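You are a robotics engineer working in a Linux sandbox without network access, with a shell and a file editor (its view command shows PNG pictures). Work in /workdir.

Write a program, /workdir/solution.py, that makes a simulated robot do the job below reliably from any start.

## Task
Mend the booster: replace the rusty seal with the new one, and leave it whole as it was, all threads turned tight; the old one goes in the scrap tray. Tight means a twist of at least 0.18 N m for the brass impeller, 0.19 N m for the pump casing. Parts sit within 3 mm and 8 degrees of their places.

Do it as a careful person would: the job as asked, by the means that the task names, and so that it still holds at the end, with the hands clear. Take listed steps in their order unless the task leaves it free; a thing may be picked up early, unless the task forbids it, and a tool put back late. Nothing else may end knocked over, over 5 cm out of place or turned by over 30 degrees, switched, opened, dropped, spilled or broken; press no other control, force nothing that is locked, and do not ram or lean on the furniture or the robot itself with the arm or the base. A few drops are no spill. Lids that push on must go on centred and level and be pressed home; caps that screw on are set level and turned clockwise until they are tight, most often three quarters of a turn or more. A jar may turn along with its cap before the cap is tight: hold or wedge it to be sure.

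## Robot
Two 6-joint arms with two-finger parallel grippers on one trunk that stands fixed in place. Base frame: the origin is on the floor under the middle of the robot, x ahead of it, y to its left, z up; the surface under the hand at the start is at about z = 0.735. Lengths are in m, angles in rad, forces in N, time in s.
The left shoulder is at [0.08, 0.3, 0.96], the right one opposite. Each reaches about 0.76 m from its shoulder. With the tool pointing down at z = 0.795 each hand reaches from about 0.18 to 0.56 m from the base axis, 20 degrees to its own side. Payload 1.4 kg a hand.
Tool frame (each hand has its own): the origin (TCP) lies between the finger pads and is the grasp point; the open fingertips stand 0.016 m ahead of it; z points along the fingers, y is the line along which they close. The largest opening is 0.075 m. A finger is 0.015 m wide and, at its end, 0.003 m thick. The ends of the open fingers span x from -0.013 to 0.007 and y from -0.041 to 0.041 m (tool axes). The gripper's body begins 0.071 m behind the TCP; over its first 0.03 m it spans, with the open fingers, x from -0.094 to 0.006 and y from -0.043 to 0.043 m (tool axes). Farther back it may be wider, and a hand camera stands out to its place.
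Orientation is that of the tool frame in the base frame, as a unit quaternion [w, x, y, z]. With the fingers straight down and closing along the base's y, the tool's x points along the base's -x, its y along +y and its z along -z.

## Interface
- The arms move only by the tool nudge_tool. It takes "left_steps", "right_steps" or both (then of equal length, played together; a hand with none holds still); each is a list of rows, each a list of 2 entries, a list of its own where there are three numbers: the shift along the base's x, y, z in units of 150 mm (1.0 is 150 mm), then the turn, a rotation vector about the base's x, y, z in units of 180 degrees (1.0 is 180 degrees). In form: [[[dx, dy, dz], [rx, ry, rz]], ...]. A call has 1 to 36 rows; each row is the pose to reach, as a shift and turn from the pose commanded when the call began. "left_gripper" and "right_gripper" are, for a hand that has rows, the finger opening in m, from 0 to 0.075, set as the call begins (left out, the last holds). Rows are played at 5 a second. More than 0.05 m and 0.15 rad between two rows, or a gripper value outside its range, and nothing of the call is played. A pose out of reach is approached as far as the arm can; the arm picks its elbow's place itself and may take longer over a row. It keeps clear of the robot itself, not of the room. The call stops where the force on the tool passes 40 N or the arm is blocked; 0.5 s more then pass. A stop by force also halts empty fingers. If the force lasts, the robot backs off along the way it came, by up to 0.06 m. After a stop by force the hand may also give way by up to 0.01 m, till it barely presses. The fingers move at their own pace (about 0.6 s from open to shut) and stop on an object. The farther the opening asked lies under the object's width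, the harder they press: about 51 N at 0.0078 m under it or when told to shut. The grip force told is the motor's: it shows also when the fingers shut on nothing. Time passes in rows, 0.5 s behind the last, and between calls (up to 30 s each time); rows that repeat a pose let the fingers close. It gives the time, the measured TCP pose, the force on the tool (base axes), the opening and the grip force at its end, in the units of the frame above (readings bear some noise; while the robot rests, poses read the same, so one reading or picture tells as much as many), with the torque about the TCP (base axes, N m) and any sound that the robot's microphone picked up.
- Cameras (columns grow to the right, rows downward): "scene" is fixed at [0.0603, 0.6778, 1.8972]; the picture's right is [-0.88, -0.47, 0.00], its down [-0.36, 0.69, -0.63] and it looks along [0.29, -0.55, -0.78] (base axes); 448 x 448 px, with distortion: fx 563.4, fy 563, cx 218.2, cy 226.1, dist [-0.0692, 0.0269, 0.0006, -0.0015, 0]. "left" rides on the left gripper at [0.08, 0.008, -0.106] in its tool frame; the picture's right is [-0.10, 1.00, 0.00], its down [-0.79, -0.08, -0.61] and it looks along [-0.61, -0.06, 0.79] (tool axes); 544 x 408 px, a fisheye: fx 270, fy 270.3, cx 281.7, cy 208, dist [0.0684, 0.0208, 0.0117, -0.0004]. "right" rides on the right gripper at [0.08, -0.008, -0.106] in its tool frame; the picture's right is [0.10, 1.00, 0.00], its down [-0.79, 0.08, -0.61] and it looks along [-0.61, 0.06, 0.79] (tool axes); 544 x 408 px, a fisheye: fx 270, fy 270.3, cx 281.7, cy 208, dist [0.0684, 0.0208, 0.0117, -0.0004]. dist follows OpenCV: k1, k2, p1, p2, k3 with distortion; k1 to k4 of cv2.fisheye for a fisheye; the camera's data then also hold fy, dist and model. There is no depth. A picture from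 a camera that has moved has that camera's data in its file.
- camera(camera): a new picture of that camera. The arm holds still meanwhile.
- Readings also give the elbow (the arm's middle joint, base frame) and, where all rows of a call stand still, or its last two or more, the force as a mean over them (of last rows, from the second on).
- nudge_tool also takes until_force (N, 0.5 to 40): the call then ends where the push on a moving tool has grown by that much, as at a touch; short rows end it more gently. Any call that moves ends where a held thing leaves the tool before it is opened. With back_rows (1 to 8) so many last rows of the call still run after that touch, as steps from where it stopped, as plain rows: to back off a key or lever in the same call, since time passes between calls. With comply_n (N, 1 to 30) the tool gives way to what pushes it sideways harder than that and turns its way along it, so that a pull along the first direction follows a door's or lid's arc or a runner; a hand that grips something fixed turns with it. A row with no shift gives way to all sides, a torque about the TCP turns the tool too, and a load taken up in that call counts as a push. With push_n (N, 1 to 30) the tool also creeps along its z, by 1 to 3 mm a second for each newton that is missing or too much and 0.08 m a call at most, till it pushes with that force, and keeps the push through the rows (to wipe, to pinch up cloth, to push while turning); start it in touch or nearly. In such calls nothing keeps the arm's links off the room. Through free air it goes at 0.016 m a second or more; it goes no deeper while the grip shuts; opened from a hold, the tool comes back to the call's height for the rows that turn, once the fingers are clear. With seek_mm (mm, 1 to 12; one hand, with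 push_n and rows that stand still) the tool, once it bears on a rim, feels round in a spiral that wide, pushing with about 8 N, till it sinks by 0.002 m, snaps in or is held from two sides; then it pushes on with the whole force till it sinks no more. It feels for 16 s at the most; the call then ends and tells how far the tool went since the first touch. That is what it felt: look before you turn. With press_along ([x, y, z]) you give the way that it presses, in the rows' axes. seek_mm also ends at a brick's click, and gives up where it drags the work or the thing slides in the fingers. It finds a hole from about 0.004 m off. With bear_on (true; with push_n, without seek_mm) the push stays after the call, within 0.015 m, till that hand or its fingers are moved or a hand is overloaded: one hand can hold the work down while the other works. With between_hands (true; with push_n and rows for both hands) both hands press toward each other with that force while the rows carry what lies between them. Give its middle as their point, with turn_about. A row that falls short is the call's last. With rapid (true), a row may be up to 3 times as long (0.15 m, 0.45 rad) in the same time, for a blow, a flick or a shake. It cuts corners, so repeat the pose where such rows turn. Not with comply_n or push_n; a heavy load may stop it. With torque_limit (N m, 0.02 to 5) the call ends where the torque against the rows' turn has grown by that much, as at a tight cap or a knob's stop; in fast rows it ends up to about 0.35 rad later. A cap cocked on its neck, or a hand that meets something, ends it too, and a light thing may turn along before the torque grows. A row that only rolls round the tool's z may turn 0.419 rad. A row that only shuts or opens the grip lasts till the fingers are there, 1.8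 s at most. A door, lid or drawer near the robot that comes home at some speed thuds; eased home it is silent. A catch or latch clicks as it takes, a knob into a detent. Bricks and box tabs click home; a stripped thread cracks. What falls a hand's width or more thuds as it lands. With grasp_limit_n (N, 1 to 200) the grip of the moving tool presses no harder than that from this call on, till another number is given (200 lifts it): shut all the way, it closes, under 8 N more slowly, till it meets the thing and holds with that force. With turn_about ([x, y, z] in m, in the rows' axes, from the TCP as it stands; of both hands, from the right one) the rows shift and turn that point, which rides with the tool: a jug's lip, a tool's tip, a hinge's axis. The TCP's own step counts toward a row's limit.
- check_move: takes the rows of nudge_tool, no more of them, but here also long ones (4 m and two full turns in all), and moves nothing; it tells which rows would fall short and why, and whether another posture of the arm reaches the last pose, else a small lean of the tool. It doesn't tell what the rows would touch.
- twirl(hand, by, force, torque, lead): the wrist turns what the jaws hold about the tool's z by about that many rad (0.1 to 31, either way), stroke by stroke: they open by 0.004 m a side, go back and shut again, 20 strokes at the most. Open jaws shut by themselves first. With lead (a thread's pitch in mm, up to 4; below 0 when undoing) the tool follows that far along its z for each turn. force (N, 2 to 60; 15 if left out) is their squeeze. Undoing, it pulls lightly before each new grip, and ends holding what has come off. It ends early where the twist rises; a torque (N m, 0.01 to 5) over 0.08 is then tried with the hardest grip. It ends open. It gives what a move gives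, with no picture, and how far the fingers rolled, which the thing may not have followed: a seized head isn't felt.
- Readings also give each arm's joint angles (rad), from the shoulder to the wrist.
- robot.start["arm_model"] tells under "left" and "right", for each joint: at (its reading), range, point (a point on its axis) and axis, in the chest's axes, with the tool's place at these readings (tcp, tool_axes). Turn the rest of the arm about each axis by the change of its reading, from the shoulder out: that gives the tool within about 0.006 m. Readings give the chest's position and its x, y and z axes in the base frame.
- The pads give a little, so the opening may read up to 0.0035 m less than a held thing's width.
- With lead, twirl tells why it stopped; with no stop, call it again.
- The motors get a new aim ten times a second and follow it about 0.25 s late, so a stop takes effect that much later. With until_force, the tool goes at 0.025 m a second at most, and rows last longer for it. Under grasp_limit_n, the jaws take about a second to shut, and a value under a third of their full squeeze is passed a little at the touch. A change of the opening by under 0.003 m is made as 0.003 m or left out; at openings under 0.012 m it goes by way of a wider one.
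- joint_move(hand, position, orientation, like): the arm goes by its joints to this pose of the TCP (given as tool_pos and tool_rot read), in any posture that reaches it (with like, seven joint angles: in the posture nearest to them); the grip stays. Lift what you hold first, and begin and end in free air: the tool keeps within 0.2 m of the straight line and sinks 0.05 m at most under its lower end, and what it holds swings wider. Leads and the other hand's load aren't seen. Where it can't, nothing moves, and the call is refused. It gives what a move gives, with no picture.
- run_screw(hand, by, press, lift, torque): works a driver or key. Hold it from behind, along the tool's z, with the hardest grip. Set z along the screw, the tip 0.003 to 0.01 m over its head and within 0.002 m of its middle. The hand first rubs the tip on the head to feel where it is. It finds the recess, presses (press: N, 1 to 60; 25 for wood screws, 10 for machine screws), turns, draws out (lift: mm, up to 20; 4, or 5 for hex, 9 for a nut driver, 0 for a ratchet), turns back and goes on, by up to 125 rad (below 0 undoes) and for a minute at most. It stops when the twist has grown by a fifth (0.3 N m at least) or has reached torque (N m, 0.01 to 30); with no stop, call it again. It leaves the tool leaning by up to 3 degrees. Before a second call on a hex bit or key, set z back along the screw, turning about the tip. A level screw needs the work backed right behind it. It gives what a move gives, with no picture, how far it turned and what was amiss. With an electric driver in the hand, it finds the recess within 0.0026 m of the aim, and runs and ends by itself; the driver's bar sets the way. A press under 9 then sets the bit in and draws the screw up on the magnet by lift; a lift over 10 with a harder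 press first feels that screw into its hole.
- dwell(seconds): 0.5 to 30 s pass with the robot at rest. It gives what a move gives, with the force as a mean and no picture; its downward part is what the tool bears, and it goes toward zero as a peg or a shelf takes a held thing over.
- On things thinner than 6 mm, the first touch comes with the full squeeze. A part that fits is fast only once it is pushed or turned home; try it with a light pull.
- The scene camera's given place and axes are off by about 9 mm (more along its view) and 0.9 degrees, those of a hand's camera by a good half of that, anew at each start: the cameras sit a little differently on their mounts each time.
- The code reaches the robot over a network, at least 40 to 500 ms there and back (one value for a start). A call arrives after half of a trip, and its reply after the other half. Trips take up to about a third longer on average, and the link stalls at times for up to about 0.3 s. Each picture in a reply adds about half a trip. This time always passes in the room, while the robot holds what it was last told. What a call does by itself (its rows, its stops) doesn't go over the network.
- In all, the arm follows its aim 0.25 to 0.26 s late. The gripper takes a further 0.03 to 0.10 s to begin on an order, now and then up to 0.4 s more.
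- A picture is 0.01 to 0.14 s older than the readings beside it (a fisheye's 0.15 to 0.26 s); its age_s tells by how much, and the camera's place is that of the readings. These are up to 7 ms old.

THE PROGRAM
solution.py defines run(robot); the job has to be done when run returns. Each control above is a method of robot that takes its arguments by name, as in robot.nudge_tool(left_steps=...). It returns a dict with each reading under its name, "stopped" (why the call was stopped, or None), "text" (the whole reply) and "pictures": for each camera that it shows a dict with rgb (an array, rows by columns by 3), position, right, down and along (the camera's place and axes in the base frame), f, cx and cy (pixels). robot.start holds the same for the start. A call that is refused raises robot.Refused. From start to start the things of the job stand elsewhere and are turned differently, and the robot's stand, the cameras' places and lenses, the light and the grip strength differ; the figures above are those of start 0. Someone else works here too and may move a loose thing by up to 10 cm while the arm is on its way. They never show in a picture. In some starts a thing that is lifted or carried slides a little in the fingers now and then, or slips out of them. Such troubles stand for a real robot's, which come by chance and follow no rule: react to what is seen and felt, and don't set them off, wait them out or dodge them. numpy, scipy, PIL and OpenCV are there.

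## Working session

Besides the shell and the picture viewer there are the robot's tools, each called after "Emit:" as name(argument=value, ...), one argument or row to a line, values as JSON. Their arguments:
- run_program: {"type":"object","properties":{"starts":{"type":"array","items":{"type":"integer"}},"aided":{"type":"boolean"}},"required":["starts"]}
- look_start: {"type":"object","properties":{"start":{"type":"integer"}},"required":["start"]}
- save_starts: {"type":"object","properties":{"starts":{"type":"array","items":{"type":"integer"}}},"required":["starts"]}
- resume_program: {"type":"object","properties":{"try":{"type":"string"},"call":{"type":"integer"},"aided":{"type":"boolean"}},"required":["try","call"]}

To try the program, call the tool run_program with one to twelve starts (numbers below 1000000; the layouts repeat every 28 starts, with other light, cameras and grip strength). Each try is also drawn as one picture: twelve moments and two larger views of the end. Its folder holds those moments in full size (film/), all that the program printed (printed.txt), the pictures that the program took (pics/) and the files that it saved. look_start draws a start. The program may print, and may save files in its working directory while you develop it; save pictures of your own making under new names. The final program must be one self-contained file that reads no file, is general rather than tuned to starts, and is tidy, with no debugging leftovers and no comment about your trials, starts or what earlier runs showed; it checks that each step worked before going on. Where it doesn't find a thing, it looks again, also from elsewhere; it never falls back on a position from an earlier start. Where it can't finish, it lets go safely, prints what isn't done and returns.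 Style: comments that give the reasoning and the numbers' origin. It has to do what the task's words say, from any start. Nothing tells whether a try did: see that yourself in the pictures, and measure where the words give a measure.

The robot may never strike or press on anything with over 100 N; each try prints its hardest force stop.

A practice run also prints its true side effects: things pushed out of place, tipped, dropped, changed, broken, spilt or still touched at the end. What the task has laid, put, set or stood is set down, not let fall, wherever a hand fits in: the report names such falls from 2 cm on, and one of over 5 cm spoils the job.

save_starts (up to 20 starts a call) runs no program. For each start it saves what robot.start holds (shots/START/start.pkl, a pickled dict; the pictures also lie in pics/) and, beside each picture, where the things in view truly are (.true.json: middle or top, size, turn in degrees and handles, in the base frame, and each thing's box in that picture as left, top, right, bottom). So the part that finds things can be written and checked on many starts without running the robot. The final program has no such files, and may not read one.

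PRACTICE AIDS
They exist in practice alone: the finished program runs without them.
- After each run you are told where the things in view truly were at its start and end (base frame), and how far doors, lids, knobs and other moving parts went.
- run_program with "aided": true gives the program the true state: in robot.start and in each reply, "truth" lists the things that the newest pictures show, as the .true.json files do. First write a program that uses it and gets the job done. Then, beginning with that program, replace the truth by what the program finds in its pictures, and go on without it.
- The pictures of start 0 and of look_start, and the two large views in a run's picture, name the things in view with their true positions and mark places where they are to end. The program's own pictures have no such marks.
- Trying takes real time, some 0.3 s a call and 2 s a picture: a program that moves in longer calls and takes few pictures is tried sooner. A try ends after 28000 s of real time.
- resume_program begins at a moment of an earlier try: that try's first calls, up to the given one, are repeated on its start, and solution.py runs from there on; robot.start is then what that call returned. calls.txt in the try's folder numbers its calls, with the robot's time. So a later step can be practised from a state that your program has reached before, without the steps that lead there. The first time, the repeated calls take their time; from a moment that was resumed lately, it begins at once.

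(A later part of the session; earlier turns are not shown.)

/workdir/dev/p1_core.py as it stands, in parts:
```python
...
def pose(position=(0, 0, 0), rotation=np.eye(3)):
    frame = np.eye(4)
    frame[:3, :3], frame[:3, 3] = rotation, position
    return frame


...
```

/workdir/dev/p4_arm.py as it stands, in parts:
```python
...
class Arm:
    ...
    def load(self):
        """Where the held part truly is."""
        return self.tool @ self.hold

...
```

```bash
cd /workdir; cat dev/p1_core.py; cat dev/dbg.py; cat dev/sab.py; cat dev/x.sh; cat dev/replay.py
```

```text
from functools import cache, partial
from itertools import chain, product

import numpy as np
import cv2
from scipy.spatial.transform import Rotation

# ---------------------------------------------------------------- geometry

UP = np.array([0.0, 0.0, 1.0])


def rot(vector):
    return cv2.Rodrigues(np.asarray(vector, float))[0]


def rotvec(matrix):
    return Rotation.from_matrix(matrix).as_rotvec()


def pose(position=(0, 0, 0), rotation=np.eye(3)):
    frame = np.eye(4)
    frame[:3, :3], frame[:3, 3] = rotation, position
    return frame


def inv(frame):
    return pose(-frame[:3, :3].T @ frame[:3, 3], frame[:3, :3].T)


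def apply(frame, points):
    return np.asarray(points, float) @ frame[:3, :3].T + frame[:3, 3]


def about(pivot, turn, shift=(0, 0, 0)):
    """The rigid motion that turns about a pivot and then shifts."""
    matrix = rot(turn)
    return pose(np.asarray(pivot) - matrix @ pivot + shift, matrix)


def flat_pose(x, y, yaw=0.0, z=0.0):
    return pose([x, y, z], rot(UP * yaw))


def yaw_of(frame):
    """The heading of a frame whose y axis is level: that axis points a quarter turn to the left of it."""
    return np.arctan2(-frame[0, 1], frame[1, 1])


def lean(frame):
    """The angle between a frame's z axis and the upright."""
    return np.arccos(np.clip(frame[2, 2], -1, 1))


def unit(vectors):
    vectors = np.asarray(vectors, float)
    return vectors / np.maximum(np.linalg.norm(vectors, axis=-1, keepdims=True), 1e-12)


def wrap(angle, period=2 * np.pi):
    return (angle + period / 2) % period - period / 2


def heading(angle):
    return np.stack([np.cos(angle), np.sin(angle), np.zeros_like(angle)], -1)


# ---------------------------------------------------------------- pictures

BRIGHT, WARM, COLOUR = range(3)
BOARD, PLATE, SCREWS, FLANGE, OUTLINE, HOLE, DETAIL = range(7)
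GAMMA = 2.2


def contrast(change, channel, sign):
    """How far a change of colour goes the expected way: in brightness, in warmth, or any way at all."""
    red, green, blue = np.moveaxis(change, -1, 0)
    return np.where(channel == COLOUR, np.sqrt((change**2).mean(-1)),
                    sign * np.where(channel == BRIGHT, (red + green + blue) / 3, red - 0.5 * (green + blue)))


class Picture:
    """A picture with its lens, and the channels in which edges are sought."""

    def __init__(self, data):
        self.data = data
        # A lens blurs light, not grey levels: edges lie true only where the gamma is undone.
        self.light = cv2.GaussianBlur((np.asarray(data["rgb"], np.float32) / 255)**GAMMA, (0, 0), 0.6)
        self.rgb = 255 * self.light**(1 / GAMMA)
        self.height, self.width = self.rgb.shape[:2]
        self.focal = np.array([data["f"], data.get("fy", data["f"])])
        self.centre = np.array([data["cx"], data["cy"]])
        self.given = pose(data["position"], Rotation.from_matrix(
            np.column_stack([data["right"], data["down"], data["along"]])).as_matrix())
        self.hidden = np.zeros((self.height, self.width), np.uint8)
        # Brightness, warmth and redness as logarithms, so that exposure and colour cast only add a constant.
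        red, green, blue = np.moveaxis(np.log(self.rgb + 10), -1, 0)
        self.tones = np.stack([(red + green + blue) / 3, red - blue, red - green], -1)

    def project(self, points):
        """Pixels of points given in the camera's frame."""
        k = self.data["dist"]
        x, y, z = np.moveaxis(points, -1, 0)
        off = np.maximum(np.hypot(x, y), 1e-9)
        angle = np.arctan2(off, z)
        if self.data["model"] == "fisheye":
            a = np.minimum(angle, 1.6)
            radius = a * (1 + k[0] * a**2 + k[1] * a**4 + k[2] * a**6 + k[3] * a**8)
        else:
            a = np.tan(np.minimum(angle, 0.9))
            radius = a * (1 + k[0] * a**2 + k[1] * a**4)
        return np.stack([x, y], -1) * (radius / off)[..., None] * self.focal + self.centre

    def rays(self, pixels):
        """Unit rays in the camera's frame through pixels of a fisheye."""
        plane = (np.asarray(pixels, float) - self.centre) / self.focal
        radius = np.maximum(np.linalg.norm(plane, axis=-1), 1e-9)
        a, k = np.linspace(0, 1.5, 600), self.data["dist"]
        angle = np.interp(radius, a * (1 + k[0] * a**2 + k[1] * a**4 + k[2] * a**6 + k[3] * a**8), a)
        return np.concatenate([plane * (np.sin(angle) / radius)[..., None], np.cos(angle)[..., None]], -1)

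    def sample(self, pixels, image=None):
        image = self.rgb if image is None else image
        flat = np.asarray(pixels, np.float32).reshape(-1, 2)
        rows = -(-len(flat) // 1000) or 1
        grid = np.zeros((rows * 1000, 2), np.float32)
        grid[:len(flat)] = flat
        values = cv2.remap(image, grid.reshape(rows, 1000, 2), None, cv2.INTER_LINEAR,
                           borderMode=cv2.BORDER_REPLICATE)
        return values.reshape(rows * 1000, -1)[:len(flat)].reshape(np.shape(pixels)[:-1] + image.shape[2:])

    def shows(self, pixels, margin=3):
        inside = ((pixels >= margin) & (pixels < np.array([self.width, self.height]) - 1 - margin)).all(-1)
        return inside & (self.sample(pixels, self.hidden) == 0)

    def hide(self, points, margin):
        """Mask the convex outline of points given in the camera's frame."""
        hull = cv2.convexHull(np.round(self.project(points)).astype(np.int32).reshape(-1, 2))
        cv2.fillConvexPoly(self.hidden, hull, 255)
        cv2.polylines(self.hidden, [hull], True, 255, 2 * margin + 1)

    def wood_tone(self):
        """The board's tone, in a picture from above: it makes up the warmest quarter."""
        tones = self.tones[self.hidden == 0]
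        return np.median(tones[tones[:, 1] > np.percentile(tones[:, 1], 75)], 0)

    def edge_offsets(self, pixels, normals, channel, sign, reach):
        """How far along each normal the best edge lies, and how strong it is."""
        steps = np.arange(-reach - 2, reach + 2.01, 0.5)
        across = normals[:, ::-1] * [1, -1]
        line = pixels[:, None] + steps[:, None] * normals[:, None]
        light = sum(self.sample(line + k * across[:, None], self.light) for k in (-1, 0, 1)) / 3
        each = np.arange(len(pixels))

        def slopes(colour):
            slope = ((colour[:, 4:] - colour[:, :-4]) + 2 * (colour[:, 3:-1] - colour[:, 1:-3])) / 4
            return contrast(slope, channel[:, None], sign[:, None])

        strength, linear = slopes(255 * light**(1 / GAMMA)), slopes(light)
        steps = steps[2:-2]
        peak = (strength[:, 1:-1] >= strength[:, :-2]) & (strength[:, 1:-1] > strength[:, 2:])
        merit = np.where(peak, strength[:, 1:-1], 0) * np.exp(-0.5 * (steps[1:-1] / (0.9 * reach))**2)
        best = merit.argmax(1) + 1
        found = np.where(merit.max(1) > 0, strength[each, best], 0)
        near = np.clip(best[:, None] + np.arange(-2, 3), 1, len(steps) - 2)
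        best = near[each, linear[each[:, None], near].argmax(1)]
        a, b, c = (linear[each, best + k] for k in (-1, 0, 1))
        fine = np.clip(0.5 * (a - c) / np.minimum(a - 2 * b + c, -1e-9), -0.5, 0.5)
        return steps[best] + 0.5 * fine, found


class Edges:
    """Points on a body's edges: place, tangent, a direction that leads across the edge, and what is
    expected that way (a channel, and +1 if it rises, -1 if it falls)."""

    def __init__(self):
        self.parts = []

    def add(self, points, tangents, across, channel, sign=1, group=0, weight=1.0):
        shape = np.shape(points)
        self.parts.append([np.asarray(points, float), np.broadcast_to(tangents, shape), np.broadcast_to(across, shape)]
                          + [np.broadcast_to(value, shape[:1]) for value in (channel, sign, group, weight)])

    def line(self, start, end, count, *what, **more):
        share = (np.arange(count)[:, None] + 0.5) / count
        start, end = np.asarray(start, float), np.asarray(end, float)
        self.add(start + share * (end - start), unit(end - start), *what, **more)

    def arrays(self):
        return [np.concatenate(column) for column in zip(*self.parts)]


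def edge_pixels(picture, place, edges):
    """The visible edge points with their pixels and the edges' normals in the picture.

    `place(points, group)` takes points to the camera's frame.
    """
    points, tangents, across, channel, sign, group, weight = edges.arrays()
    pixels, ahead, beside = (picture.project(place(points + 2e-4 * way, group)) for way in (0, tangents, across))
    normals = unit(ahead - pixels)[:, ::-1] * [1, -1]
    normals *= np.sign(((beside - pixels) * normals).sum(1))[:, None]
    seen = picture.shows(pixels)
    return [column[seen] for column in (points, pixels, normals, channel, sign, group, weight)]


class Fit:
    """Pulls a body's edges onto the edges of a picture.

    `frame` is the first guess of the body's pose in the camera's frame, and `model(eye)` gives its edges as seen
    from a place in its own frame. `spread` tells how far the guess may be off: three shifts and three turns about
    `pivot`, in the body's axes; three more entries let the BOARD's edges slide and turn under the rest.
    `reaches` says how many pixels are searched in each round.
    """

    def __init__(self, picture, frame, model, spread, reaches, pivot=(0, 0, 0), start=()):
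        self.guess, self.pivot, spread = frame, np.asarray(pivot, float), np.asarray(spread, float)
        count = len(spread)
        x = np.r_[start, np.zeros(count - len(start))]
        self.good, self.group, self.doubt = np.zeros(0), np.zeros(0), spread
        for reach in reaches:
            edges = model(inv(self.body(x))[:3, 3])
            points, pixels, normals, channel, sign, group, weight = edge_pixels(picture, partial(self.place, x), edges)
            if len(points) < 8:
                break
            offsets, strength = picture.edge_offsets(pixels, normals, channel, sign, reach)
            # The pictures' grain gives slopes of up to 2 grey levels a pixel.
            trust = np.clip((strength - 1.5) / 4, 0, 1)
            nudged = np.stack([self.place(y, points, group) for y in x + 1e-5 * np.eye(count)])
            slopes = (((picture.project(nudged) - pixels) * normals).sum(-1) / 1e-5).T * spread
            step = np.zeros(count)
            for scale in np.geomspace(reach, max(0.25 * reach, 0.45), 5):
                left = offsets - slopes @ step
                weights = weight * trust / (1 + (left / scale)**2)**2 / max(0.25 * reach, 0.6)**2
                information = slopes.T @ (slopes * weights[:, None]) + np.eye(count)
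                step = np.linalg.solve(information, slopes.T @ (weights * offsets) - x / spread)
            x = x + step * spread
            self.good, self.group = trust * np.exp(-0.5 * ((offsets - slopes @ step) / 0.8)**2), group
            self.doubt = np.sqrt(np.diag(np.linalg.inv(information))) * spread
            self.debug = points, pixels, normals, offsets, offsets - slopes @ step, self.good, group  # DEV
        self.x, self.frame = x, self.body(x)
        self.merit = self.good.sum() - 0.5 * ((x / spread)**2).sum()

    def body(self, x):
        return self.guess @ about(self.pivot, x[3:6], x[:3])

    def place(self, x, points, group):
        if len(x) > 6:
            points = np.where((group == BOARD)[:, None], apply(flat_pose(*x[6:]), points), points)
        return apply(self.body(x), points)

    def count(self, *groups):
        """How many points of these groups of edges, or of all, are in view."""
        return np.isin(self.group, groups or self.group).sum()

    def share(self, *groups):
        """The share of them that lies on an edge of the picture."""
        return self.good[np.isin(self.group, groups or self.group)].sum() / max(self.count(*groups), 1)
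import pickle, traceback, time as _time
np.set_printoptions(suppress=True,linewidth=250,precision=4)
_LOG=[]; _REP=[]; _T={}; _S=dict(calls=0,t=0,pics=0,depth=0)
_NAMES={'casing':'pump casing','diffuser':'white diffuser','impeller':'brass impeller','rusty seal':'rusty seal','new seal':'new seal'}
def mm(v): return '['+' '.join(f'{x*1000:.1f}' for x in np.ravel(v))+']'
def dg(v): return '['+' '.join(f'{np.degrees(x):.1f}' for x in np.ravel(v))+']'
def log(*a): _LOG.append(f"{_S['calls']:4d} {_S['t']:6.1f} "+'  '*_S['depth']+' '.join(str(x) for x in a))
class _Proxy:
    def __init__(s,r): s.r=r; s.start=r.start; s.note(s.keep(r.start))
    def note(s,rep):
        _S['t']=rep.get('t',_S['t'])
        for t in rep.get('truth',[]) or []:
            if 'centre' in t: _T[t['name']]=t
        for k,v in rep.items():
            if 'sound' in k or 'hear' in k or 'microphone' in k: log('SOUND',k,v)
        if rep.get('stopped'): log('STOP',rep['stopped'][:110])
        for k in rep:
            if 'out of reach' in k: log('REACH',k,rep[k])
        return rep
    def keep(s,rep):
        r=dict(rep); r['pictures']={c:{k:v for k,v in p.items() if k!='rgb'} for c,p in (rep.get('pictures') or {}).items()}; _REP.append(r); return rep
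    def nudge_tool(s,**k): _S['calls']+=1; return s.note(s.keep(s.r.nudge_tool(**k)))
    def camera(s,**k): _S['calls']+=1; _S['pics']+=1; return s.note(s.keep(s.r.camera(**k)))
def _truth(part,frame):
    t=_T.get(_NAMES[part.name]); b=_T.get('seal repair kit board')
    if not t or not b or frame is None: return ''
    c=np.array(t['centre'])-np.r_[b['centre'][:2],0]
    return f"err {mm(apply(frame,UP*part.height/2)-c)} ttilt {t['tilt']} tyaw {t['yaw']}"
def _wrap(cls,name,after=None,before=None):
    f=getattr(cls,name)
    def g(self,*a,**k):
        pre=before(self,*a,**k) if before else None
        _S['depth']+=1
        try: r=f(self,*a,**k)
        finally: _S['depth']-=1
        if after: after(self,r,pre,*a,**k)
        return r
    setattr(cls,name,g)
def _look(j,r,pre,arm,**k):
    f=j.fit; s=gap(arm.tool,pre)
    log('look',arm.name[0],mm(apply(arm.tool,PADS)),f'y{np.degrees(yaw_of(arm.tool)):.0f} sh {f.share():.2f}/{f.count()} sur',mm(s[:3]),dg(s[3:]),'pump',mm(j.pump[:2,3]),dg(yaw_of(j.pump)),
        *(['| LOAD',mm(arm.load[:3,3]),dg(arm.load[:2,2]),f'sh {j.load_fit.share():.2f} c {j.load_fit.colour:.2f} hold',mm(arm.hold[:3,3]),_truth(arm.part,arm.load)] if arm.part else []))
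_wrap(Job,'look',_look,lambda j,arm,**k:arm.tool)
def _pf(j): return '' if j.part_fit is None else f'sh {j.part_fit.share():.2f} c {j.part_fit.colour:.2f}'
def _pose(part): return ['ON PUMP'] if part.on_pump else [mm(apply(part.frame,part.middle)),'lean',dg(lean(part.frame)),dg(np.arctan2(part.frame[1,2],part.frame[0,2])),_truth(part,part.frame)] if part.frame is not None else ['NONE']
_wrap(Job,'follow',lambda j,r,pre,p,part:log('loose',part.name,*_pose(part),_pf(j)))
_wrap(Job,'sightings',lambda j,r,pre,p,part:log('sight',' '.join(f'{mm(apply(F,part.middle)//.001*.001).replace(".0","")}L{np.degrees(lean(F)):.0f} {f.share():.2f}/{f.quality:.2f}{o:+.2f}' for F,f,o in r)))
_wrap(Job,'find_part',lambda j,r,pre,part,*a:log('FOUND',part.name,*_pose(part),f'{j.confirmed[1][0]:.2f} views {len(j.confirmed[0][0][2])}'))
_wrap(Job,'height_on_pump',lambda j,r,pre,p,part:log('on_pump',part.name,_pf(j),*([mm(r-part.seat),_truth(part,pose(j.on_axis(r)))] if r else ['NONE'])))
_wrap(Job,'see_tray',lambda j,r,pre,p:log('tray',r,j.tray,_T.get('scrap tray',{}).get('centre')))
_wrap(Job,'get_bearings',lambda j,r,pre,arm:log('bearings',arm.name,'shift',mm(arm.shift),'off',dg(arm.offsets),'wood',arm.wood,_T.get('seal repair kit board',{}).get('centre')))
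_wrap(Job,'choose_worker',lambda j,r,pre:log('worker',j.worker.name,dg(j.tilt),dg(j.window)))
_wrap(Job,'plan_pick',lambda j,r,pre,part:log('plan_pick',r[0].name,dg(r[1:])))
_wrap(Job,'plan_spot',lambda j,r,pre,*a:log('spot',mm(r[0]),dg(r[1:])))
_wrap(Job,'grip',lambda j,r,pre,arm,part,place:log('grip',r,f'w {arm.width}','pads-place',mm(apply(arm.tool,PADS)-place[:3,3])))
_wrap(Job,'swing',lambda j,r,pre,arm,*a,**k:log('swing',dg(a[0]),'undone',dg(arm.part.undone),'lag',dg(wrap(yaw_of(arm.tool)-yaw_of(arm.aim))),'T',arm.twist,'F',arm.reply[arm.name+'_force'],'w',arm.width,_truth(arm.part,arm.load) if arm.part else ''))
_wrap(Job,'comes_free',lambda j,r,pre,arm,*a:log('free',r,mm(arm.tool[2,3]-pre)),lambda j,arm,*a:arm.tool[2,3])
_wrap(Job,'tighten',lambda j,r,pre,arm:log('TIGHT',r,arm.twist))
_wrap(Job,'blocked',lambda j,r,pre,arm,l:log('BLOCKED at',l,mm(arm.load[:3,3])))
_wrap(Arm,'settle',lambda a,r,pre,t,tol:log('settle',_S['calls']-pre,mm(gap(t,a.load)[:3]),dg(gap(t,a.load)[3:])) if _S['calls']>pre else None,lambda *a:_S['calls'])
def _step(a,r,pre,*x,**k):
    if 'path' in _S: _S['path'].append(a.load[:3,3]-_S['goal'][:3,3])
_wrap(Arm,'play',_step)
def _lb(a,t,*x,**k): _S['path']=[]; _S['goal']=t
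_wrap(Arm,'lower',lambda a,r,pre,t,*x,**k:log('lower',r,f'to {t[2,3]*1000:.1f} lag',mm(a.tool[2,3]-a.aim[2,3]),' '.join(mm(p) for p in _S.pop('path')[-9:])),_lb)
def _save(j,name):
    def b(job,*a):
        log('=====',name,*[getattr(x,'name','') for x in a])
    return b
for _n in ('take_off','put_on','pick','insert','screw_on','put_down','lift_out','find_part','withdraw'): _wrap(Job,_n,None,(lambda n:lambda j,*a,**k:log('==',n,*[x if isinstance(x,str) else getattr(x,'name','') for x in a]))(_n))
def _state(j):
    ix=lambda x,l:None if x is None else l.index(x)
    return dict(job={k:v for k,v in vars(j).items() if k in('pump','tray','tilt','window','avoided')},active=ix(j.active,j.arms),worker=ix(j.worker,j.arms),
      arms=[dict({k:v for k,v in vars(a).items() if k not in('robot','part','kinematics','reply')},part=ix(a.part,j.parts)) for a in j.arms],
      parts=[{k:v for k,v in vars(p).items() if k in('frame','on_pump','undone','quality','handled','misses')} for p in j.parts],start=_REP[0])
def _keep(j,*a,**k): pickle.dump(_state(j),open(f"state_{_S['calls']}.pkl",'wb'))
def _restore(robot,f):
    st=pickle.load(open(f,'rb')); now=robot.start; robot.start=st['start']; j=Job(robot); vars(j).update(st['job']); _REP[0]=st['start']
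    j.active=None if st['active'] is None else j.arms[st['active']]; j.worker=j.arms[st['worker']]
    for a,d in zip(j.arms,st['arms']): vars(a).update(d); a.part=None if d['part'] is None else j.parts[d['part']]
    for p,d in zip(j.parts,st['parts']): vars(p).update(d)
    return j
def _where(*a,**k):
    b=_T.get('seal repair kit board')
    if b: log('TRUTH',' | '.join(f"{n} {mm(np.array(_T[m]['centre'])-np.r_[b['centre'][:2],0])} t{_T[m]['tilt']} y{_T[m]['yaw']}" for n,m in _NAMES.items() if m in _T))
def _note(j,t): log('TROUBLE',t); _keep(j); _where()
for _n in ('take_off','put_on'): _wrap(Job,_n,None,_keep)
Job.note=_note
_run=run
def run(robot):
    t0=_time.process_time()
    try: (globals().get('_exp') or _run)(_Proxy(robot))
    except Exception: s=traceback.format_exc(); log(s); print(s[-900:])
    finally:
        _where(); print(_LOG[-1][:300]); log('END'); print('\n'.join([' '.join(l[:4].split()+l[11:260].split()) for l in _LOG[:-2] if any(w in l for w in('TROUBLE','FOUND','BLOCKED','STOP stopped','DROP')) and 'torque grew' not in l and 'left the tool' not in l and 'on purpose' not in l and not ('FOUND' in l and 'lean [0.0]' in l and 'ttilt 0 ' in l)][:16])); pickle.dump(_REP,open('replies.pkl','wb')); open('log.txt','w').write('\n'.join(_LOG)+'\n'); print('calls',_S['calls'],'pics',_S['pics'],'t',_S['t'],'cpu',round(_time.process_time()-t0))
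# practice only: lets go of carried parts now and then, to exercise the recovery
_SAB=dict(p=0.6,most=5,n=0,due=None,rng=None,only=None)
_send0=Arm.send
def _armed(j,r,pre,arm,part,frame):
    if _SAB['rng'] is None: _SAB['rng']=np.random.default_rng(int(abs(_REP[0]['left_tool_pos'][0]*1e4+_REP[0]['right_tool_pos'][2]*1e8))+globals().get('_SEED',0))
    g=_SAB['rng']; _SAB['due']=None
    if r and _SAB['n']<_SAB['most'] and g.random()<_SAB['p'] and (not _SAB['only'] or part.name in _SAB['only']):
        _SAB['due']=g.uniform(.025,.09) if g.random()<.35 else g.uniform(.09,.4)
_wrap(Job,'grip',_armed)
_EDGE=globals().get('_EDGE',False); _DONE={}
def _armed_edge(j,r,pre,arm,part,frame):
    _armed(j,r,pre,arm,part,frame); _SAB['due']=None; _SAB['edge']=None
    key=(part.name,part.on_pump)
    if r and _DONE.get(key,0)<1 and (not _SAB['only'] or part.name in _SAB['only']): _SAB['edge']=(key,_SAB['rng'].uniform(.008,.05+.4*part.radius),j)
if _EDGE: _wrap(Job,'grip',_armed_edge)
def _due(arm,c,last):
    if not _EDGE:
        if _SAB['due'] is None: return False
        _SAB['due']-=np.linalg.norm((c-last)[:3,3]); return _SAB['due']<0
    if not _SAB.get('edge'): return False
    key,r,j=_SAB['edge']; d=np.linalg.norm((arm.load[:3,3]+(c-arm.read)[:3,3]-j.pump[:3,3])[:2])
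    if (d>r if key[1] else d<r+0.03 and np.linalg.norm((c-last)[:2,3])>0.01): _DONE[key]=1; _SAB['edge']=None; return True

def _send(arm,commands,grip=None,**opt):
    part=arm.part
    if part and not part.on_pump and grip is None and not opt:
        last=arm.command
        for k,c in enumerate(commands):
            due=_due(arm,c,last); last=c
            if due:
                _SAB['due']=None; _SAB['n']+=1
                if k: _send0(arm,commands[:k])
                log('DROP',part.name,mm(arm.load[:3,3]),'row',k,'of',len(commands))
                arm.part,arm.hold=None,np.eye(4)
                _send0(arm,(commands[k:k+2]+commands[-1:]*2)[:2],min(part.width+0.014,0.075)); arm.relax()
                part.on_pump=False
                raise Trouble(f"the {part.name} is dropped on purpose")
    return _send0(arm,commands,grip,**opt)
Arm.send=_send
#!/bin/bash
# x.sh experiment.py folder call
(echo "glob_state='/workdir/runs/$2/state_$3.pkl'"; cat $1) > /tmp/_x.py; /workdir/dev/mk.sh /tmp/_x.py

# exec after env.py: replay(folder, upto) runs the job on recorded replies and returns the Job at call `upto`
class Done(BaseException): pass
class Replay:
    def __init__(s,folder,upto=None):
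        s.reps=pickle.load(open(folder+'/replies.pkl','rb')); s.k=0; s.upto=upto
        files=sorted(glob.glob(folder+'/pics/*.png'),key=lambda f:int(os.path.basename(f).split('_')[0])); files=[f for f in files if not os.path.basename(f).startswith('000_')]
        s.files={}
        for k,r in enumerate(s.reps[1:],1):
            if r['pictures']: s.files[k]=files.pop(0)
        s.start=s.reps[0]
        for c,p in s.start['pictures'].items():
            if os.path.exists(f'{folder}/pics/000_{c}.png'): p['rgb']=cv2.imread(f'{folder}/pics/000_{c}.png')[...,::-1].copy()
    def get(s,k):
        r=dict(s.reps[k])
        if r['pictures']: r['pictures']={c:dict(p,rgb=cv2.imread(s.files[k])[...,::-1].copy()) for c,p in r['pictures'].items()}
        return r
    def next(s,pic):
        if s.k==s.upto or s.k+1>=len(s.reps): raise Done
        s.k+=1; r=s.get(s.k)
        if bool(r['pictures'])!=pic: print('replay diverges at',s.k); raise Done
        return r
    def nudge_tool(s,**k): return s.next(False)
    def camera(s,**k): return s.next(True)
def replay(folder,upto=None):
    r=Replay(folder,upto); j=Job(r)
    try: j.mend()
    except Done: pass
    except (Trouble,Slipped) as e: print('ended',repr(e),r.k)
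    r.upto=None
    return j,r
def logpics(folder):
    """(call, arm, Picture-data, truth) of every picture of a run"""
    r=Replay(folder); return r
def old_job(folder,upto):
    """replay with the run's own code; returns (namespace, job, replay)"""
    ns={}; src=open(folder+'/solution.py').read().split('import pickle, traceback')[0]; exec(compile(src,folder,'exec'),ns)
    r=Replay(folder,upto); j=ns['Job'](r)
    try: j.mend()
    except Done: pass
    except Exception as e: print('ended',repr(e),r.k)
    return ns,j,r
def harvest(folder):
    """every look of a run: picture data, camera pose in the world, hand state, truth"""
    ns={}; src=open(folder+'/solution.py').read().split('import pickle, traceback')[0]; exec(compile(src,folder,'exec'),ns)
    r=Replay(folder); out=[]; J=ns['Job']; look=J.look; T={}
    def spy(j,arm,*a,**k):
        rec=dict(k=r.k+1,arm=arm.name,side=arm.side,mount=arm.mount.copy(),wood=arm.wood.copy(),width=arm.width,before=arm.tool,hold0=arm.hold.copy(),part=arm.part and arm.part.name,stack=j.stack(),folder=folder,strained=bool(a and a[0] or k.get('strained')))
        try: p=look(j,arm,*a,**k); rec['ok']=True; return p
        finally:
            for q in r.reps[max(0,r.k-3):r.k+1]:
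                for t in q.get('truth') or []:
                    if 'centre' in t: T[t['name']]=t
            if r.k in r.files:
                rec.update(tool=arm.tool,hold=arm.hold.copy(),pump=j.pump.copy(),truth=dict(T),file=r.files[r.k],data=r.reps[r.k]['pictures'][arm.name]); out.append(rec)
    J.look=spy
    for t in r.reps[0].get('truth') or []:
        if 'centre' in t: T[t['name']]=t
    try: J(r).mend()
    except Done: pass
    except Exception as e: pass
    return out
def pic_of(rec):
    p=Picture(dict(rec['data'],rgb=cv2.imread(rec['file'])[...,::-1].copy())); p.tones-=rec['wood']; hide_gripper(p,rec['mount'],rec['width']); p.frame=inv(rec['tool']@rec['mount']); return p
TN={'casing':'pump casing','diffuser':'white diffuser','impeller':'brass impeller','rusty seal':'rusty seal','new seal':'new seal'}
def true_centre(rec,name):
    T=rec['truth']; return np.array(T[TN[name]]['centre'])-np.r_[T['seal repair kit board']['centre'][:2],0]
def looks(pattern='0*'):
    out=[]
    for f in sorted(glob.glob(f'/workdir/runs/{pattern}')):
        if not os.path.exists(f+'/replies.pkl'): continue
        if not os.path.exists(f+'/looks.pkl'): pickle.dump(harvest(f),open(f+'/looks.pkl','wb'))
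        out+=pickle.load(open(f+'/looks.pkl','rb'))
    return out
def snaps(folder):
    out=pickle.load(open(f'/workdir/runs/{folder}/snaps.pkl','rb'))
    for r in out: r['folder']=folder
    return out
def snap_pic(r):
    p=Picture(r['data']); p.tones-=r['wood']; hide_gripper(p,r['mount'],r['width']); p.frame=inv(r['tool']@r['mount']); return p
def crop_at(p,point,radius,size=260,label=''):
    q=apply(p.frame,point); c=p.project(q); R=radius*270/np.linalg.norm(q)*1.15; S=size/2/R
    M=np.array([[S,0,size/2-S*c[0]],[0,S,size/2-S*c[1]]]); im=cv2.warpAffine(np.ascontiguousarray(p.data['rgb'][...,::-1]),M,(size,size),flags=cv2.INTER_CUBIC)
    im=(255*(im/255.)**0.7).astype(np.uint8); cv2.putText(im,label,(3,13),0,.42,(0,0,255)); return im,M
```

```bash
cd /workdir; cat dev/env.py; cat dev/util.py | head -60; python - <<'E'
import pickle
r=pickle.load(open('runs/032_start9/replies.pkl','rb'))
print(r[700].keys()); print(r[700]['text'][:900]); print(r[0]['arm_model']['left'])
print(sum('left_joint angles' in x for x in r),len(r))
E
grep -n "" runs/032_start9/log.txt | awk -F: '{print $0}' | grep -E "^ *[0-9]+: +(69[0-9]|70[0-9]|71[0-9]) " | cut -c1-260
```

```text
import sys,time,re,os; sys.path.insert(0,'/workdir/dev')
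from util import *
for _f in sorted(glob.glob('/workdir/dev/p[1-5]_*.py'))+['/workdir/dev/ba.py']: exec(compile(open(_f).read(),_f,'exec'))
def rectify(p,frame,origin,ex,ey,xr,yr,S=8,gamma=0.55,grid=True):
    """view of a plane; xr, yr in mm; y upward"""
    xs=np.arange(xr[0],xr[1],1/S); ys=np.arange(yr[1],yr[0],-1/S); X,Y=np.meshgrid(xs,ys)
    P=np.asarray(origin)+X[...,None]*1e-3*ex+Y[...,None]*1e-3*ey
    m=p.project(apply(frame,P)).astype(np.float32)
    im=cv2.remap(np.ascontiguousarray(p.data['rgb'][...,::-1]),m,None,cv2.INTER_CUBIC)
    im=(255*(im/255.)**gamma).astype(np.uint8)
    if grid:
        for x in range(-(-xr[0]//5)*5,xr[1],5):
            for y in range(-(-yr[0]//5)*5,yr[1],5): cv2.circle(im,(int((x-xr[0])*S),int((yr[1]-y)*S)),1,(0,255,0) if x%10==0 and y%10==0 else (255,255,0),-1)
        for x in range(-(-xr[0]//10)*10,xr[1],10): cv2.putText(im,str(x),(int((x-xr[0])*S)-8,12),0,.4,(0,0,255))
        for y in range(-(-yr[0]//10)*10,yr[1],10): cv2.putText(im,str(y),(0,int((yr[1]-y)*S)+4),0,.4,(0,0,255))
    return im
def side_view(p,frame,xr,yr,c=(0,0,0),**k):
    eye=inv(frame)[:3,3]; d=unit((np.asarray(c)-eye)*[1,1,0]); return rectify(p,frame,np.asarray(c,float),np.cross(d,UP),UP,xr,yr,**k)
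def top_view(p,frame,z,r,c=(0,0),**k): return rectify(p,frame,np.array([c[0],c[1],z]),np.array([1.,0,0]),np.array([0,1.,0]),(-r,r),(-r,r),**k)
def zoom(p,f,height,radius,label='',size=400):
    c=p.project(apply(f.frame,[0,0,height/2])).astype(int); r=int((radius*1.4+.004)*270/np.linalg.norm(apply(f.frame,[0,0,height/2])))
    S=max(2,int(round(size/2/r))); x0,y0=max(c[0]-r,0),max(c[1]-r,0)
    im=cv2.resize(draw(p,[f],S,(x0,y0,x0+2*r,y0+2*r)),(size,size)); cv2.putText(im,label,(5,15),0,.5,(0,255,255)); return im
import json,pickle,glob,sys,cv2,numpy as np
np.set_printoptions(suppress=True,linewidth=200,precision=4)
def start(i): return pickle.load(open(f'/workdir/shots/{i}/start.pkl','rb'))
def loadpic(f):
    c=json.load(open(f[:-4]+'.json')); c['rgb']=cv2.imread(f)[...,::-1].copy(); return c
def truth0(i):
    T={}
    for c in ['scene','left','right']:
        for t in json.load(open(f'/workdir/shots/{i}/pics/000_{c}.true.json'))['things']:
            if 'centre' in t: T[t['name']]=t
    return T
def draw(pic,fits,S=2,crop=None,gamma=0.7):
    im=(255*(pic.data['rgb'][...,::-1]/255.)**gamma).astype(np.uint8)
    im=cv2.resize(im,None,fx=S,fy=S,interpolation=cv2.INTER_CUBIC)
    for f in fits:
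        if not hasattr(f,'debug'): continue
        _,px,n,off,left,good,g=f.debug
        for p,nn,o,l,gd in zip(px,n,off,left,good):
            q=((p+nn*(o-l)+.5)*S-.5)*16
            cv2.circle(im,(int(q[0]),int(q[1])),16,(0,255,0) if gd>.5 else (0,0,255),-1,cv2.LINE_AA,4)
    if crop: im=im[crop[1]*S:crop[3]*S,crop[0]*S:crop[2]*S]
    return im
def sheet(ims,cols,f='/tmp/a.png'):
    h=max(i.shape[0] for i in ims); w=max(i.shape[1] for i in ims); rows=-(-len(ims)//cols)
    o=np.zeros((rows*h,cols*w,3),np.uint8)
    for k,i in enumerate(ims): o[(k//cols)*h:(k//cols)*h+i.shape[0],(k%cols)*w:(k%cols)*w+i.shape[1]]=i
    cv2.imwrite(f,o)
dict_keys(['stopped', 'text', 't', 'left_tool_pos', 'left_tool_rot', 'left_force', 'left_ft_torque', 'left_width', 'left_finger_force', 'left_joint angles', 'left_elbow', 'right_tool_pos', 'right_tool_rot', 'right_force', 'right_ft_torque', 'right_width', 'right_finger_force', 'right_joint angles', 'right_elbow', "left joints allow a turn about the tool's z of", 'chest position', 'chest axes', 'truth', 'pictures'])
t: 1379.3
left_tool_pos: [0.5487, 0.1735, 0.9157]
left_tool_rot: [0.234, -0.03, 0.971, 0.023]
left_force: [0.6, -0.2, -2.0]
left_ft_torque: [-0.03, -0.04, -0.03]
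left_width: 0.0507
left_finger_force: 52.4
left_joint angles: [0.288, 0.691, 0.0, 1.171, 0.84, 1.758, 0.307]
left_elbow: [0.2402, 0.2461, 1.164]
right_tool_pos: [0.3345, -0.3533, 0.9883]
right_tool_rot: [0.102, 0.045, 0.994, -0.004]
right_force: [-0.1, 0.0, 0.1]
right_ft_torque: [0.0, -0.04, 0.01]
right_width: 0.0398
right_finger_force: 0.1
right_joint angles: [-0.188, 0.007, 0.0, 1.77, 1.162, 1.55, -0.096]
right_elbow: [0.0811, -0.304, 1.224]
left joints allow a turn about the tool's z of: [2.443, -1.745]
chest position: [0.0, 0.0002, 0.9601]
chest axes: [[1.0, 0.0, 0.0], [0.0, 1.0, 0.0], [0.0, 0.0, 1.0]]
{'at': [0.00419, 0.4667, 0.0, 1.63049, 1.04109, 1.57359, -0.00419], 'range': [[-2.58309, 3.01942], [-1.53589, 2.05949], [0.0, 0.0], [0.03491, 3.05433], [-1.53589, 1.53589], [0.03491, 3.10669], [-2.05949, 2.05949]], 'point': [[0.06, 0.3, -0.0409], [0.08, 0.2999, 0.0], [0.08, 0.2999, 0.0], [0.1988, 0.2994, 0.2358], [0.4407, 0.2984, 0.1646], [0.4805, 0.2983, 0.0907], [0.4411, 0.2985, 0.0553]], 'axis': [[0.0, 0.0, -1.0], [0.0041, 1.0, 0.0], [0.0, 0.0, 0.0], [0.0041, 1.0, 0.0], [0.0041, 1.0, 0.0], [1.0, -0.0041, 0.0034], [-0.0034, -0.0028, 1.0]], 'slides': [False, False, False, False, False, False, False], 'tcp': [0.3976, 0.2992, -0.0759], 'tool_axes': [[-1.0, 0.0084, -0.0034], [0.0084, 1.0, 0.0028], [0.0034, 0.0028, -1.0]]}
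564 712
509: 694 1368.2       lower True to 766.0 lag [3.5] [2.1 -0.5 25.5] [-0.9 -0.5 16.3] [-0.2 -0.2 9.5] [-0.8 0.1 2.5] [0.5 -0.5 0.2]
510: 695 1370.4           grip True w 0.0507 pads-place [1.1 0.1 -0.2]
511: 696 1372.8       free True [9.1]
512: 696 1372.8 TROUBLE the impeller doesn't stay as it is gripped
513: 696 1372.8 TRUTH casing [-100.0 301.0 783.0] t0 y42.0 | diffuser [3.0 219.0 771.0] t180 y123.0 | impeller [-2.0 -1.0 885.0] t1 y15.0 | rusty seal [0.0 0.0 849.0] t0 y-90.0 | new seal [-143.0 191.0 757.0] t0 y-37.0
514: 696 1372.8 == withdraw impeller
515: 699 1377.9   look l [71.7 129.5 897.4] y3 sh 0.91/191 sur [-0.2 -0.0 -0.4] [-0.2 0.1 -0.4] pump [1.7 -0.3] [0.6] | LOAD [72.3 129.6 896.6] [-1.6 0.4] sh 0.62 c 0.90 hold [-2.2 0.1 8.0] err [74.2 130.6 4.6] ttilt 1 tyaw 15.0
516: 699 1377.9   spot [100.0 160.0 760.5] [90.0 -39.0]
517: 699 1377.9   == put_down left   
518: 701 1386.2       STOP stopped in row 31 (left hand): the force on the tool passed its limit at 43 N (the readings are from after the
519: 701 1386.2 TROUBLE the left arm was stopped on its way: stopped in row 31 (left hand): the force on the tool passed its limit at 43 N (the readings are from after the stop); the commanded pose is now the measured one
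520: 701 1386.2 TRUTH casing [-100.0 301.0 783.0] t0 y42.0 | diffuser [1.0 218.0 771.0] t180 y123.0 | impeller [80.0 158.0 783.0] t120 y73.0 | rusty seal [79.0 -249.0 761.0] t0 y-154.0 | new seal [0.0 0.0 849.0] t0 y-17.0
521: 701 1386.2 == withdraw impeller
522: 703 1388.6     STOP stopped in row 4 (left hand): the force on the tool passed its limit at 40 N (the readings are from after the 
523: 703 1388.6 TROUBLE the left arm was stopped on its way: stopped in row 4 (left hand): the force on the tool passed its limit at 40 N (the readings are from after the stop); the commanded pose is now the measured one
524: 703 1388.6 TRUTH casing [-100.0 301.0 783.0] t0 y42.0 | diffuser [1.0 218.0 771.0] t180 y123.0 | impeller [90.0 158.0 777.0] t121 y70.0 | rusty seal [79.0 -249.0 761.0] t0 y-154.0 | new seal [0.0 0.0 849.0] t0 y-17.0
525: 703 1388.6 == withdraw impeller
526: 706 1393.9   look l [6.0 155.9 622.2] y90 sh 0.00/0 sur [0.0 0.0 0.0] [0.0 0.0 0.0] pump [1.7 -0.3] [0.6] | LOAD [11.6 157.4 637.1] [-9.4 -52.6] sh 0.51 c 0.53 hold [8.8 0.8 -4.8] err [-101.5 -11.1 -258.5] ttilt 123 tyaw 59.0
527: 706 1393.9   spot [100.0 160.0 760.5] [90.0 -39.0]
528: 706 1393.9   == put_down left   
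529: 707 1396.7       STOP stopped in row 8 (left hand): the force on the tool passed its limit at 55 N (the readings are from after the 
530: 707 1396.7 TROUBLE the left arm was stopped on its way: stopped in row 8 (left hand): the force on the tool passed its limit at 55 N (the readings are from after the stop); the commanded pose is now the measured one
531: 707 1396.7 TRUTH casing [-97.0 302.0 783.0] t0 y41.0 | diffuser [-2.0 216.0 771.0] t180 y122.0 | impeller [78.0 161.0 795.0] t112 y68.0 | rusty seal [76.0 -250.0 761.0] t0 y-155.0 | new seal [-1.0 -1.0 849.0] t0 y-18.0
532: 707 1396.7 == withdraw impeller
533: 709 1399.5     STOP stopped in row 5 (left hand): the force on the tool passed its limit at 50 N (the readings are from after the 
534: 709 1399.5 TROUBLE the left arm was stopped on its way: stopped in row 5 (left hand): the force on the tool passed its limit at 50 N (the readings are from after the stop); the commanded pose is now the measured one
535: 709 1399.5 TRUTH casing [-93.0 303.0 783.0] t0 y41.0 | diffuser [1.0 216.0 771.0] t180 y121.0 | impeller [81.0 163.0 802.0] t107 y55.0 | rusty seal [74.0 -250.0 761.0] t0 y-156.0 | new seal [0.0 0.0 849.0] t0 y-18.0
536: 709 1399.5 == withdraw impeller
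537: 711 1402.2     STOP stopped in row 5 (left hand): the force on the tool passed its limit at 53 N (the readings are from after the 
538: 711 1402.2 TROUBLE the left arm was stopped on its way: stopped in row 5 (left hand): the force on the tool passed its limit at 53 N (the readings are from after the stop); the commanded pose is now the measured one
539: 711 1402.2 TRUTH casing [-93.0 303.0 783.0] t0 y41.0 | diffuser [1.0 216.0 771.0] t180 y121.0 | impeller [88.0 171.0 815.0] t99 y38.0 | rusty seal [73.0 -251.0 761.0] t0 y-156.0 | new seal [-1.0 -1.0 849.0] t0 y-19.0
540: 711 1402.2 TRUTH casing [-93.0 303.0 783.0] t0 y41.0 | diffuser [1.0 216.0 771.0] t180 y121.0 | impeller [88.0 171.0 815.0] t99 y38.0 | rusty seal [73.0 -251.0 761.0] t0 y-156.0 | new seal [-1.0 -1.0 849.0] t0 y-19.0
541: 711 1402.2 END
```

```bash
cd /workdir; cat > /tmp/a.py <<'E'
exec(open('/workdir/dev/env.py').read())
r=pickle.load(open('runs/032_start9/replies.pkl','rb'))
print([ (k,bool(x['pictures'])) for k,x in enumerate(r) if 'left_joint angles' not in x][:20])
for k in (699,700,701,702,703):
    x=r[k]; w,*xyz=x['left_tool_rot']; F=pose(x['left_tool_pos'],Rotation.from_quat([*xyz,w]).as_matrix())
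    print(k,x['left_tool_pos'],F[:3,:3].T.round(2).tolist(),x.get('left_joint angles'),x['left_force'],x['left_ft_torque'],x['left_elbow'])
    print('   ',x['text'][-400:].replace('\n',' | ') if k==701 else '')
print([t for t in r[699]['truth'] if 'centre' in t and ('board' in t['name'] or 'leaf' in t['name'] or 'card' in t['name'])])
E
python /tmp/a.py; ls runs/032_start9/film | tail -5
```

```text
[(2, True), (4, True), (7, True), (9, True), (11, True), (13, True), (15, True), (18, True), (21, True), (23, True), (25, True), (27, True), (40, True), (47, True), (54, True), (62, True), (70, True), (80, True), (87, True), (94, True)]
07_650s.png
08_802s.png
09_1003s.png
10_1175s.png
11_1402s.pngTraceback (most recent call last):
  File "/tmp/a.py", line 5, in <module>
    x=r[k]; w,*xyz=x['left_tool_rot']; F=pose(x['left_tool_pos'],Rotation.from_quat([*xyz,w]).as_matrix())
                   ~^^^^^^^^^^^^^^^^^
KeyError: 'left_tool_rot'
```

```bash
cd /workdir; sed -i 's/(699,700,701,702,703)/(698,700,701,702,703)/' /tmp/a.py; python /tmp/a.py
```

```text
[(2, True), (4, True), (7, True), (9, True), (11, True), (13, True), (15, True), (18, True), (21, True), (23, True), (25, True), (27, True), (40, True), (47, True), (54, True), (62, True), (70, True), (80, True), (87, True), (94, True)]
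698 [0.5492, 0.1731, 0.9071] [[-0.89, -0.05, -0.46], [-0.07, 1.0, 0.03], [0.46, 0.06, -0.89]] [0.29, 0.693, 0.0, 1.203, 0.801, 1.758, 0.307] [-1.5, 0.4, -2.5] [-0.01, -0.02, -0.01] [0.241, 0.2461, 1.163]
    
700 [0.5487, 0.1735, 0.9157] [[-0.89, -0.05, -0.46], [-0.07, 1.0, 0.03], [0.45, 0.06, -0.89]] [0.288, 0.691, 0.0, 1.171, 0.84, 1.758, 0.307] [0.6, -0.2, -2.0] [-0.03, -0.04, -0.03] [0.2402, 0.2461, 1.164]
    
701 [0.5616, 0.2118, 0.7796] [[0.04, -0.71, 0.7], [-1.0, 0.02, 0.07], [-0.07, -0.7, -0.71]] [-0.117, 1.47, 0.0, 0.532, 1.347, 0.81, 1.377] [-7.4, -0.5, 1.0] [-0.02, -0.06, -0.05] [0.3411, 0.3331, 0.9868]
    ] | right_elbow: [0.0811, -0.304, 1.224] | left joints allow a turn about the tool's z of: [0.0, -0.524] | chest position: [0.0, 0.0002, 0.9601] | chest axes: [[1.0, 0.0, 0.0], [0.0, 1.0, 0.0], [0.0, 0.0, 1.0]] | stops so far: 1, the hardest at 43 N | stopped in row 31 (left hand): the force on the tool passed its limit at 43 N (the readings are from after the stop); the commanded pose is now the measured one
702 [0.5605, 0.2115, 0.7766] [[0.05, -0.72, 0.69], [-1.0, 0.02, 0.09], [-0.08, -0.69, -0.72]] [-0.113, 1.475, 0.0, 0.525, 1.356, 0.824, 1.388] [-8.5, -0.7, 2.4] [0.1, -0.11, 0.05] [0.341, 0.332, 0.985]
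    
703 [0.5824, 0.2139, 0.7843] [[-0.01, -0.72, 0.69], [-1.0, 0.01, -0.0], [-0.0, -0.69, -0.72]] [-0.115, 1.548, 0.0, 0.337, 1.37, 0.81, 1.401] [-3.6, -0.9, 0.4] [0.04, -0.32, 0.07] [0.3419, 0.3329, 0.966]
    
[]
```

View /workdir/runs/032_start9/film/11_1402s.png

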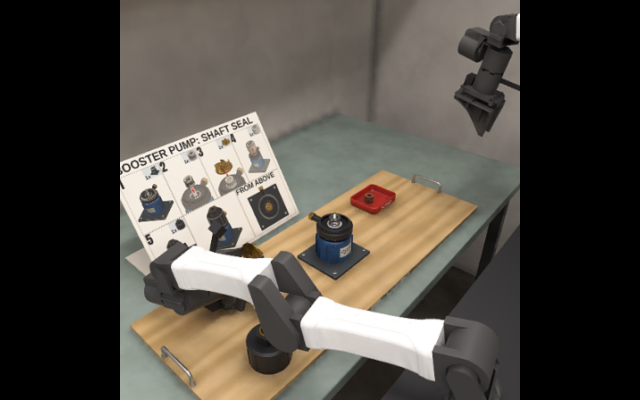

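```bash
cd /workdir; cat > /tmp/a.py <<'E'
exec(open('/workdir/dev/env.py').read())
for f in sorted(glob.glob('runs/02[89]_*')+glob.glob('runs/03[0-2]_*')):
    r=pickle.load(open(f+'/replies.pkl','rb'))
    A={s:np.array([x[s+'_joint angles'] for x in r if s+'_joint angles' in x]) for s in('left','right')}
    F={s:np.array([x[s+'_force'] for x in r if s+'_joint angles' in x]) for s in('left','right')}
    print(f,[ (round(A[s][:,3].min(),2), round(np.linalg.norm(F[s],axis=1).max())) for s in A])
E
python /tmp/a.py; cat /tmp/plan.py
```

```text
runs/028_start12 [(np.float64(1.03), 8), (np.float64(0.63), 5)]
runs/028_start13 [(np.float64(1.22), 3), (np.float64(0.93), 13)]
runs/028_start15 [(np.float64(0.76), 9), (np.float64(0.83), 6)]
runs/028_start16 [(np.float64(1.03), 8), (np.float64(0.68), 4)]
runs/028_start18 [(np.float64(1.43), 9), (np.float64(1.38), 4)]
runs/028_start9 [(np.float64(0.69), 12), (np.float64(0.86), 7)]
runs/029_start19 [(np.float64(1.16), 5), (np.float64(1.11), 10)]
runs/029_start20 [(np.float64(1.44), 14), (np.float64(1.47), 5)]
runs/029_start21 [(np.float64(1.45), 5), (np.float64(1.34), 16)]
runs/029_start22 [(np.float64(1.31), 6), (np.float64(0.88), 11)]
runs/029_start23 [(np.float64(1.54), 18), (np.float64(1.14), 3)]
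runs/029_start24 [(np.float64(0.74), 8), (np.float64(0.92), 11)]
runs/029_start25 [(np.float64(0.83), 7), (np.float64(1.21), 10)]
runs/029_start26 [(np.float64(1.39), 9), (np.float64(1.44), 3)]
runs/030_start0 [(np.float64(1.61), 3), (np.float64(0.9), 9)]
runs/030_start1 [(np.float64(1.63), 3), (np.float64(0.27), 10)]
runs/030_start2 [(np.float64(1.35), 10), (np.float64(1.63), 2)]
runs/030_start3 [(np.float64(0.78), 6), (np.float64(0.9), 4)]
runs/030_start4 [(np.float64(1.63), 2), (np.float64(0.71), 10)]
runs/030_start5 [(np.float64(0.97), 3), (np.float64(0.52), 10)]
runs/031_start0 [(np.float64(1.22), 5), (np.float64(0.67), 11)]
runs/031_start1 [(np.float64(0.89), 5), (np.float64(0.8), 11)]
runs/031_start2 [(np.float64(1.12), 9), (np.float64(0.65), 32)]
runs/031_start3 [(np.float64(0.83), 11), (np.float64(1.18), 8)]
runs/031_start4 [(np.float64(1.25), 5), (np.float64(0.71), 14)]
runs/031_start5 [(np.float64(0.86), 8), (np.float64(1.01), 11)]
runs/032_start10 [(np.float64(0.3), 7), (np.float64(1.02), 9)]
runs/032_start11 [(np.float64(0.78), 9), (np.float64(0.52), 9)]
runs/032_start6 [(np.float64(0.83), 7), (np.float64(1.09), 9)]
runs/032_start7 [(np.float64(1.03), 5), (np.float64(0.68), 9)]
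runs/032_start8 [(np.float64(0.68), 7), (np.float64(1.39), 9)]
runs/032_start9 [(np.float64(0.27), 9), (np.float64(0.28), 8)]
exec(open('/workdir/dev/env.py').read())
class R:
    def __init__(s,st): s.start=st
for i in range(28):
    T=truth0(i); b=np.r_[T['seal repair kit board']['centre'][:2],0]; j=Job(R(start(i))); t0=time.time()
    for a in j.arms: a.shift=-b
    j.tray=np.r_[(np.array(T['scrap tray']['centre'])-b)[:2],BOARD_Z] if 'scrap tray' in T else np.array([.07,-.255,BOARD_Z])
    j.new.frame=flat_pose(*(np.array(T['new seal']['centre'])-b)[:2],0,BOARD_Z)
    out=f'{i} {b[:2]}'
    try:
        j.choose_worker(); w=j.worker; out+=f' {w.name[0]} t{np.degrees(j.tilt):.0f} w{np.degrees(np.ptp(j.window)):.0f}'
        for p in j.parts[:3]:
            p.on_pump=False; w.part=p; w.hold=inv(grasp_pose(p.grip_height*UP,0,j.tilt)); pt,yaw,tilt=j.plan_spot(w); w.part=None; p.frame=flat_pose(*pt[:2],yaw,BOARD_Z)
            out+=f' | {np.round(pt[:2],2)} {np.degrees(yaw-w.radial(pt)):.0f} {np.degrees(tilt-j.tilt):.0f}'
        out+=' | rusty '+str(any(j.serves_pump(j.right,j.rusty,t) for t in TILTS)); j.rusty.on_pump=False
        for p in (j.new,j.impeller,j.diffuser,j.casing):
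            a,yaw,tilt=j.plan_pick(p); pt=j.grip_point(p); room=j.worth(a,p,pt,yaw,tilt,j.obstacles(p))[1]
            out+=f' | {a.name[0]} {np.degrees(yaw-a.radial(pt)):.0f} t{np.degrees(tilt):.0f} r{room*1000:.0f} {"" if j.serves_pump(a,p,tilt) else "NOSERVE"}'; p.frame=None; p.on_pump=True
    except Trouble as e: out+=' TROUBLE '+str(e)
    print(out,f'{time.time()-t0:.0f}s')
```

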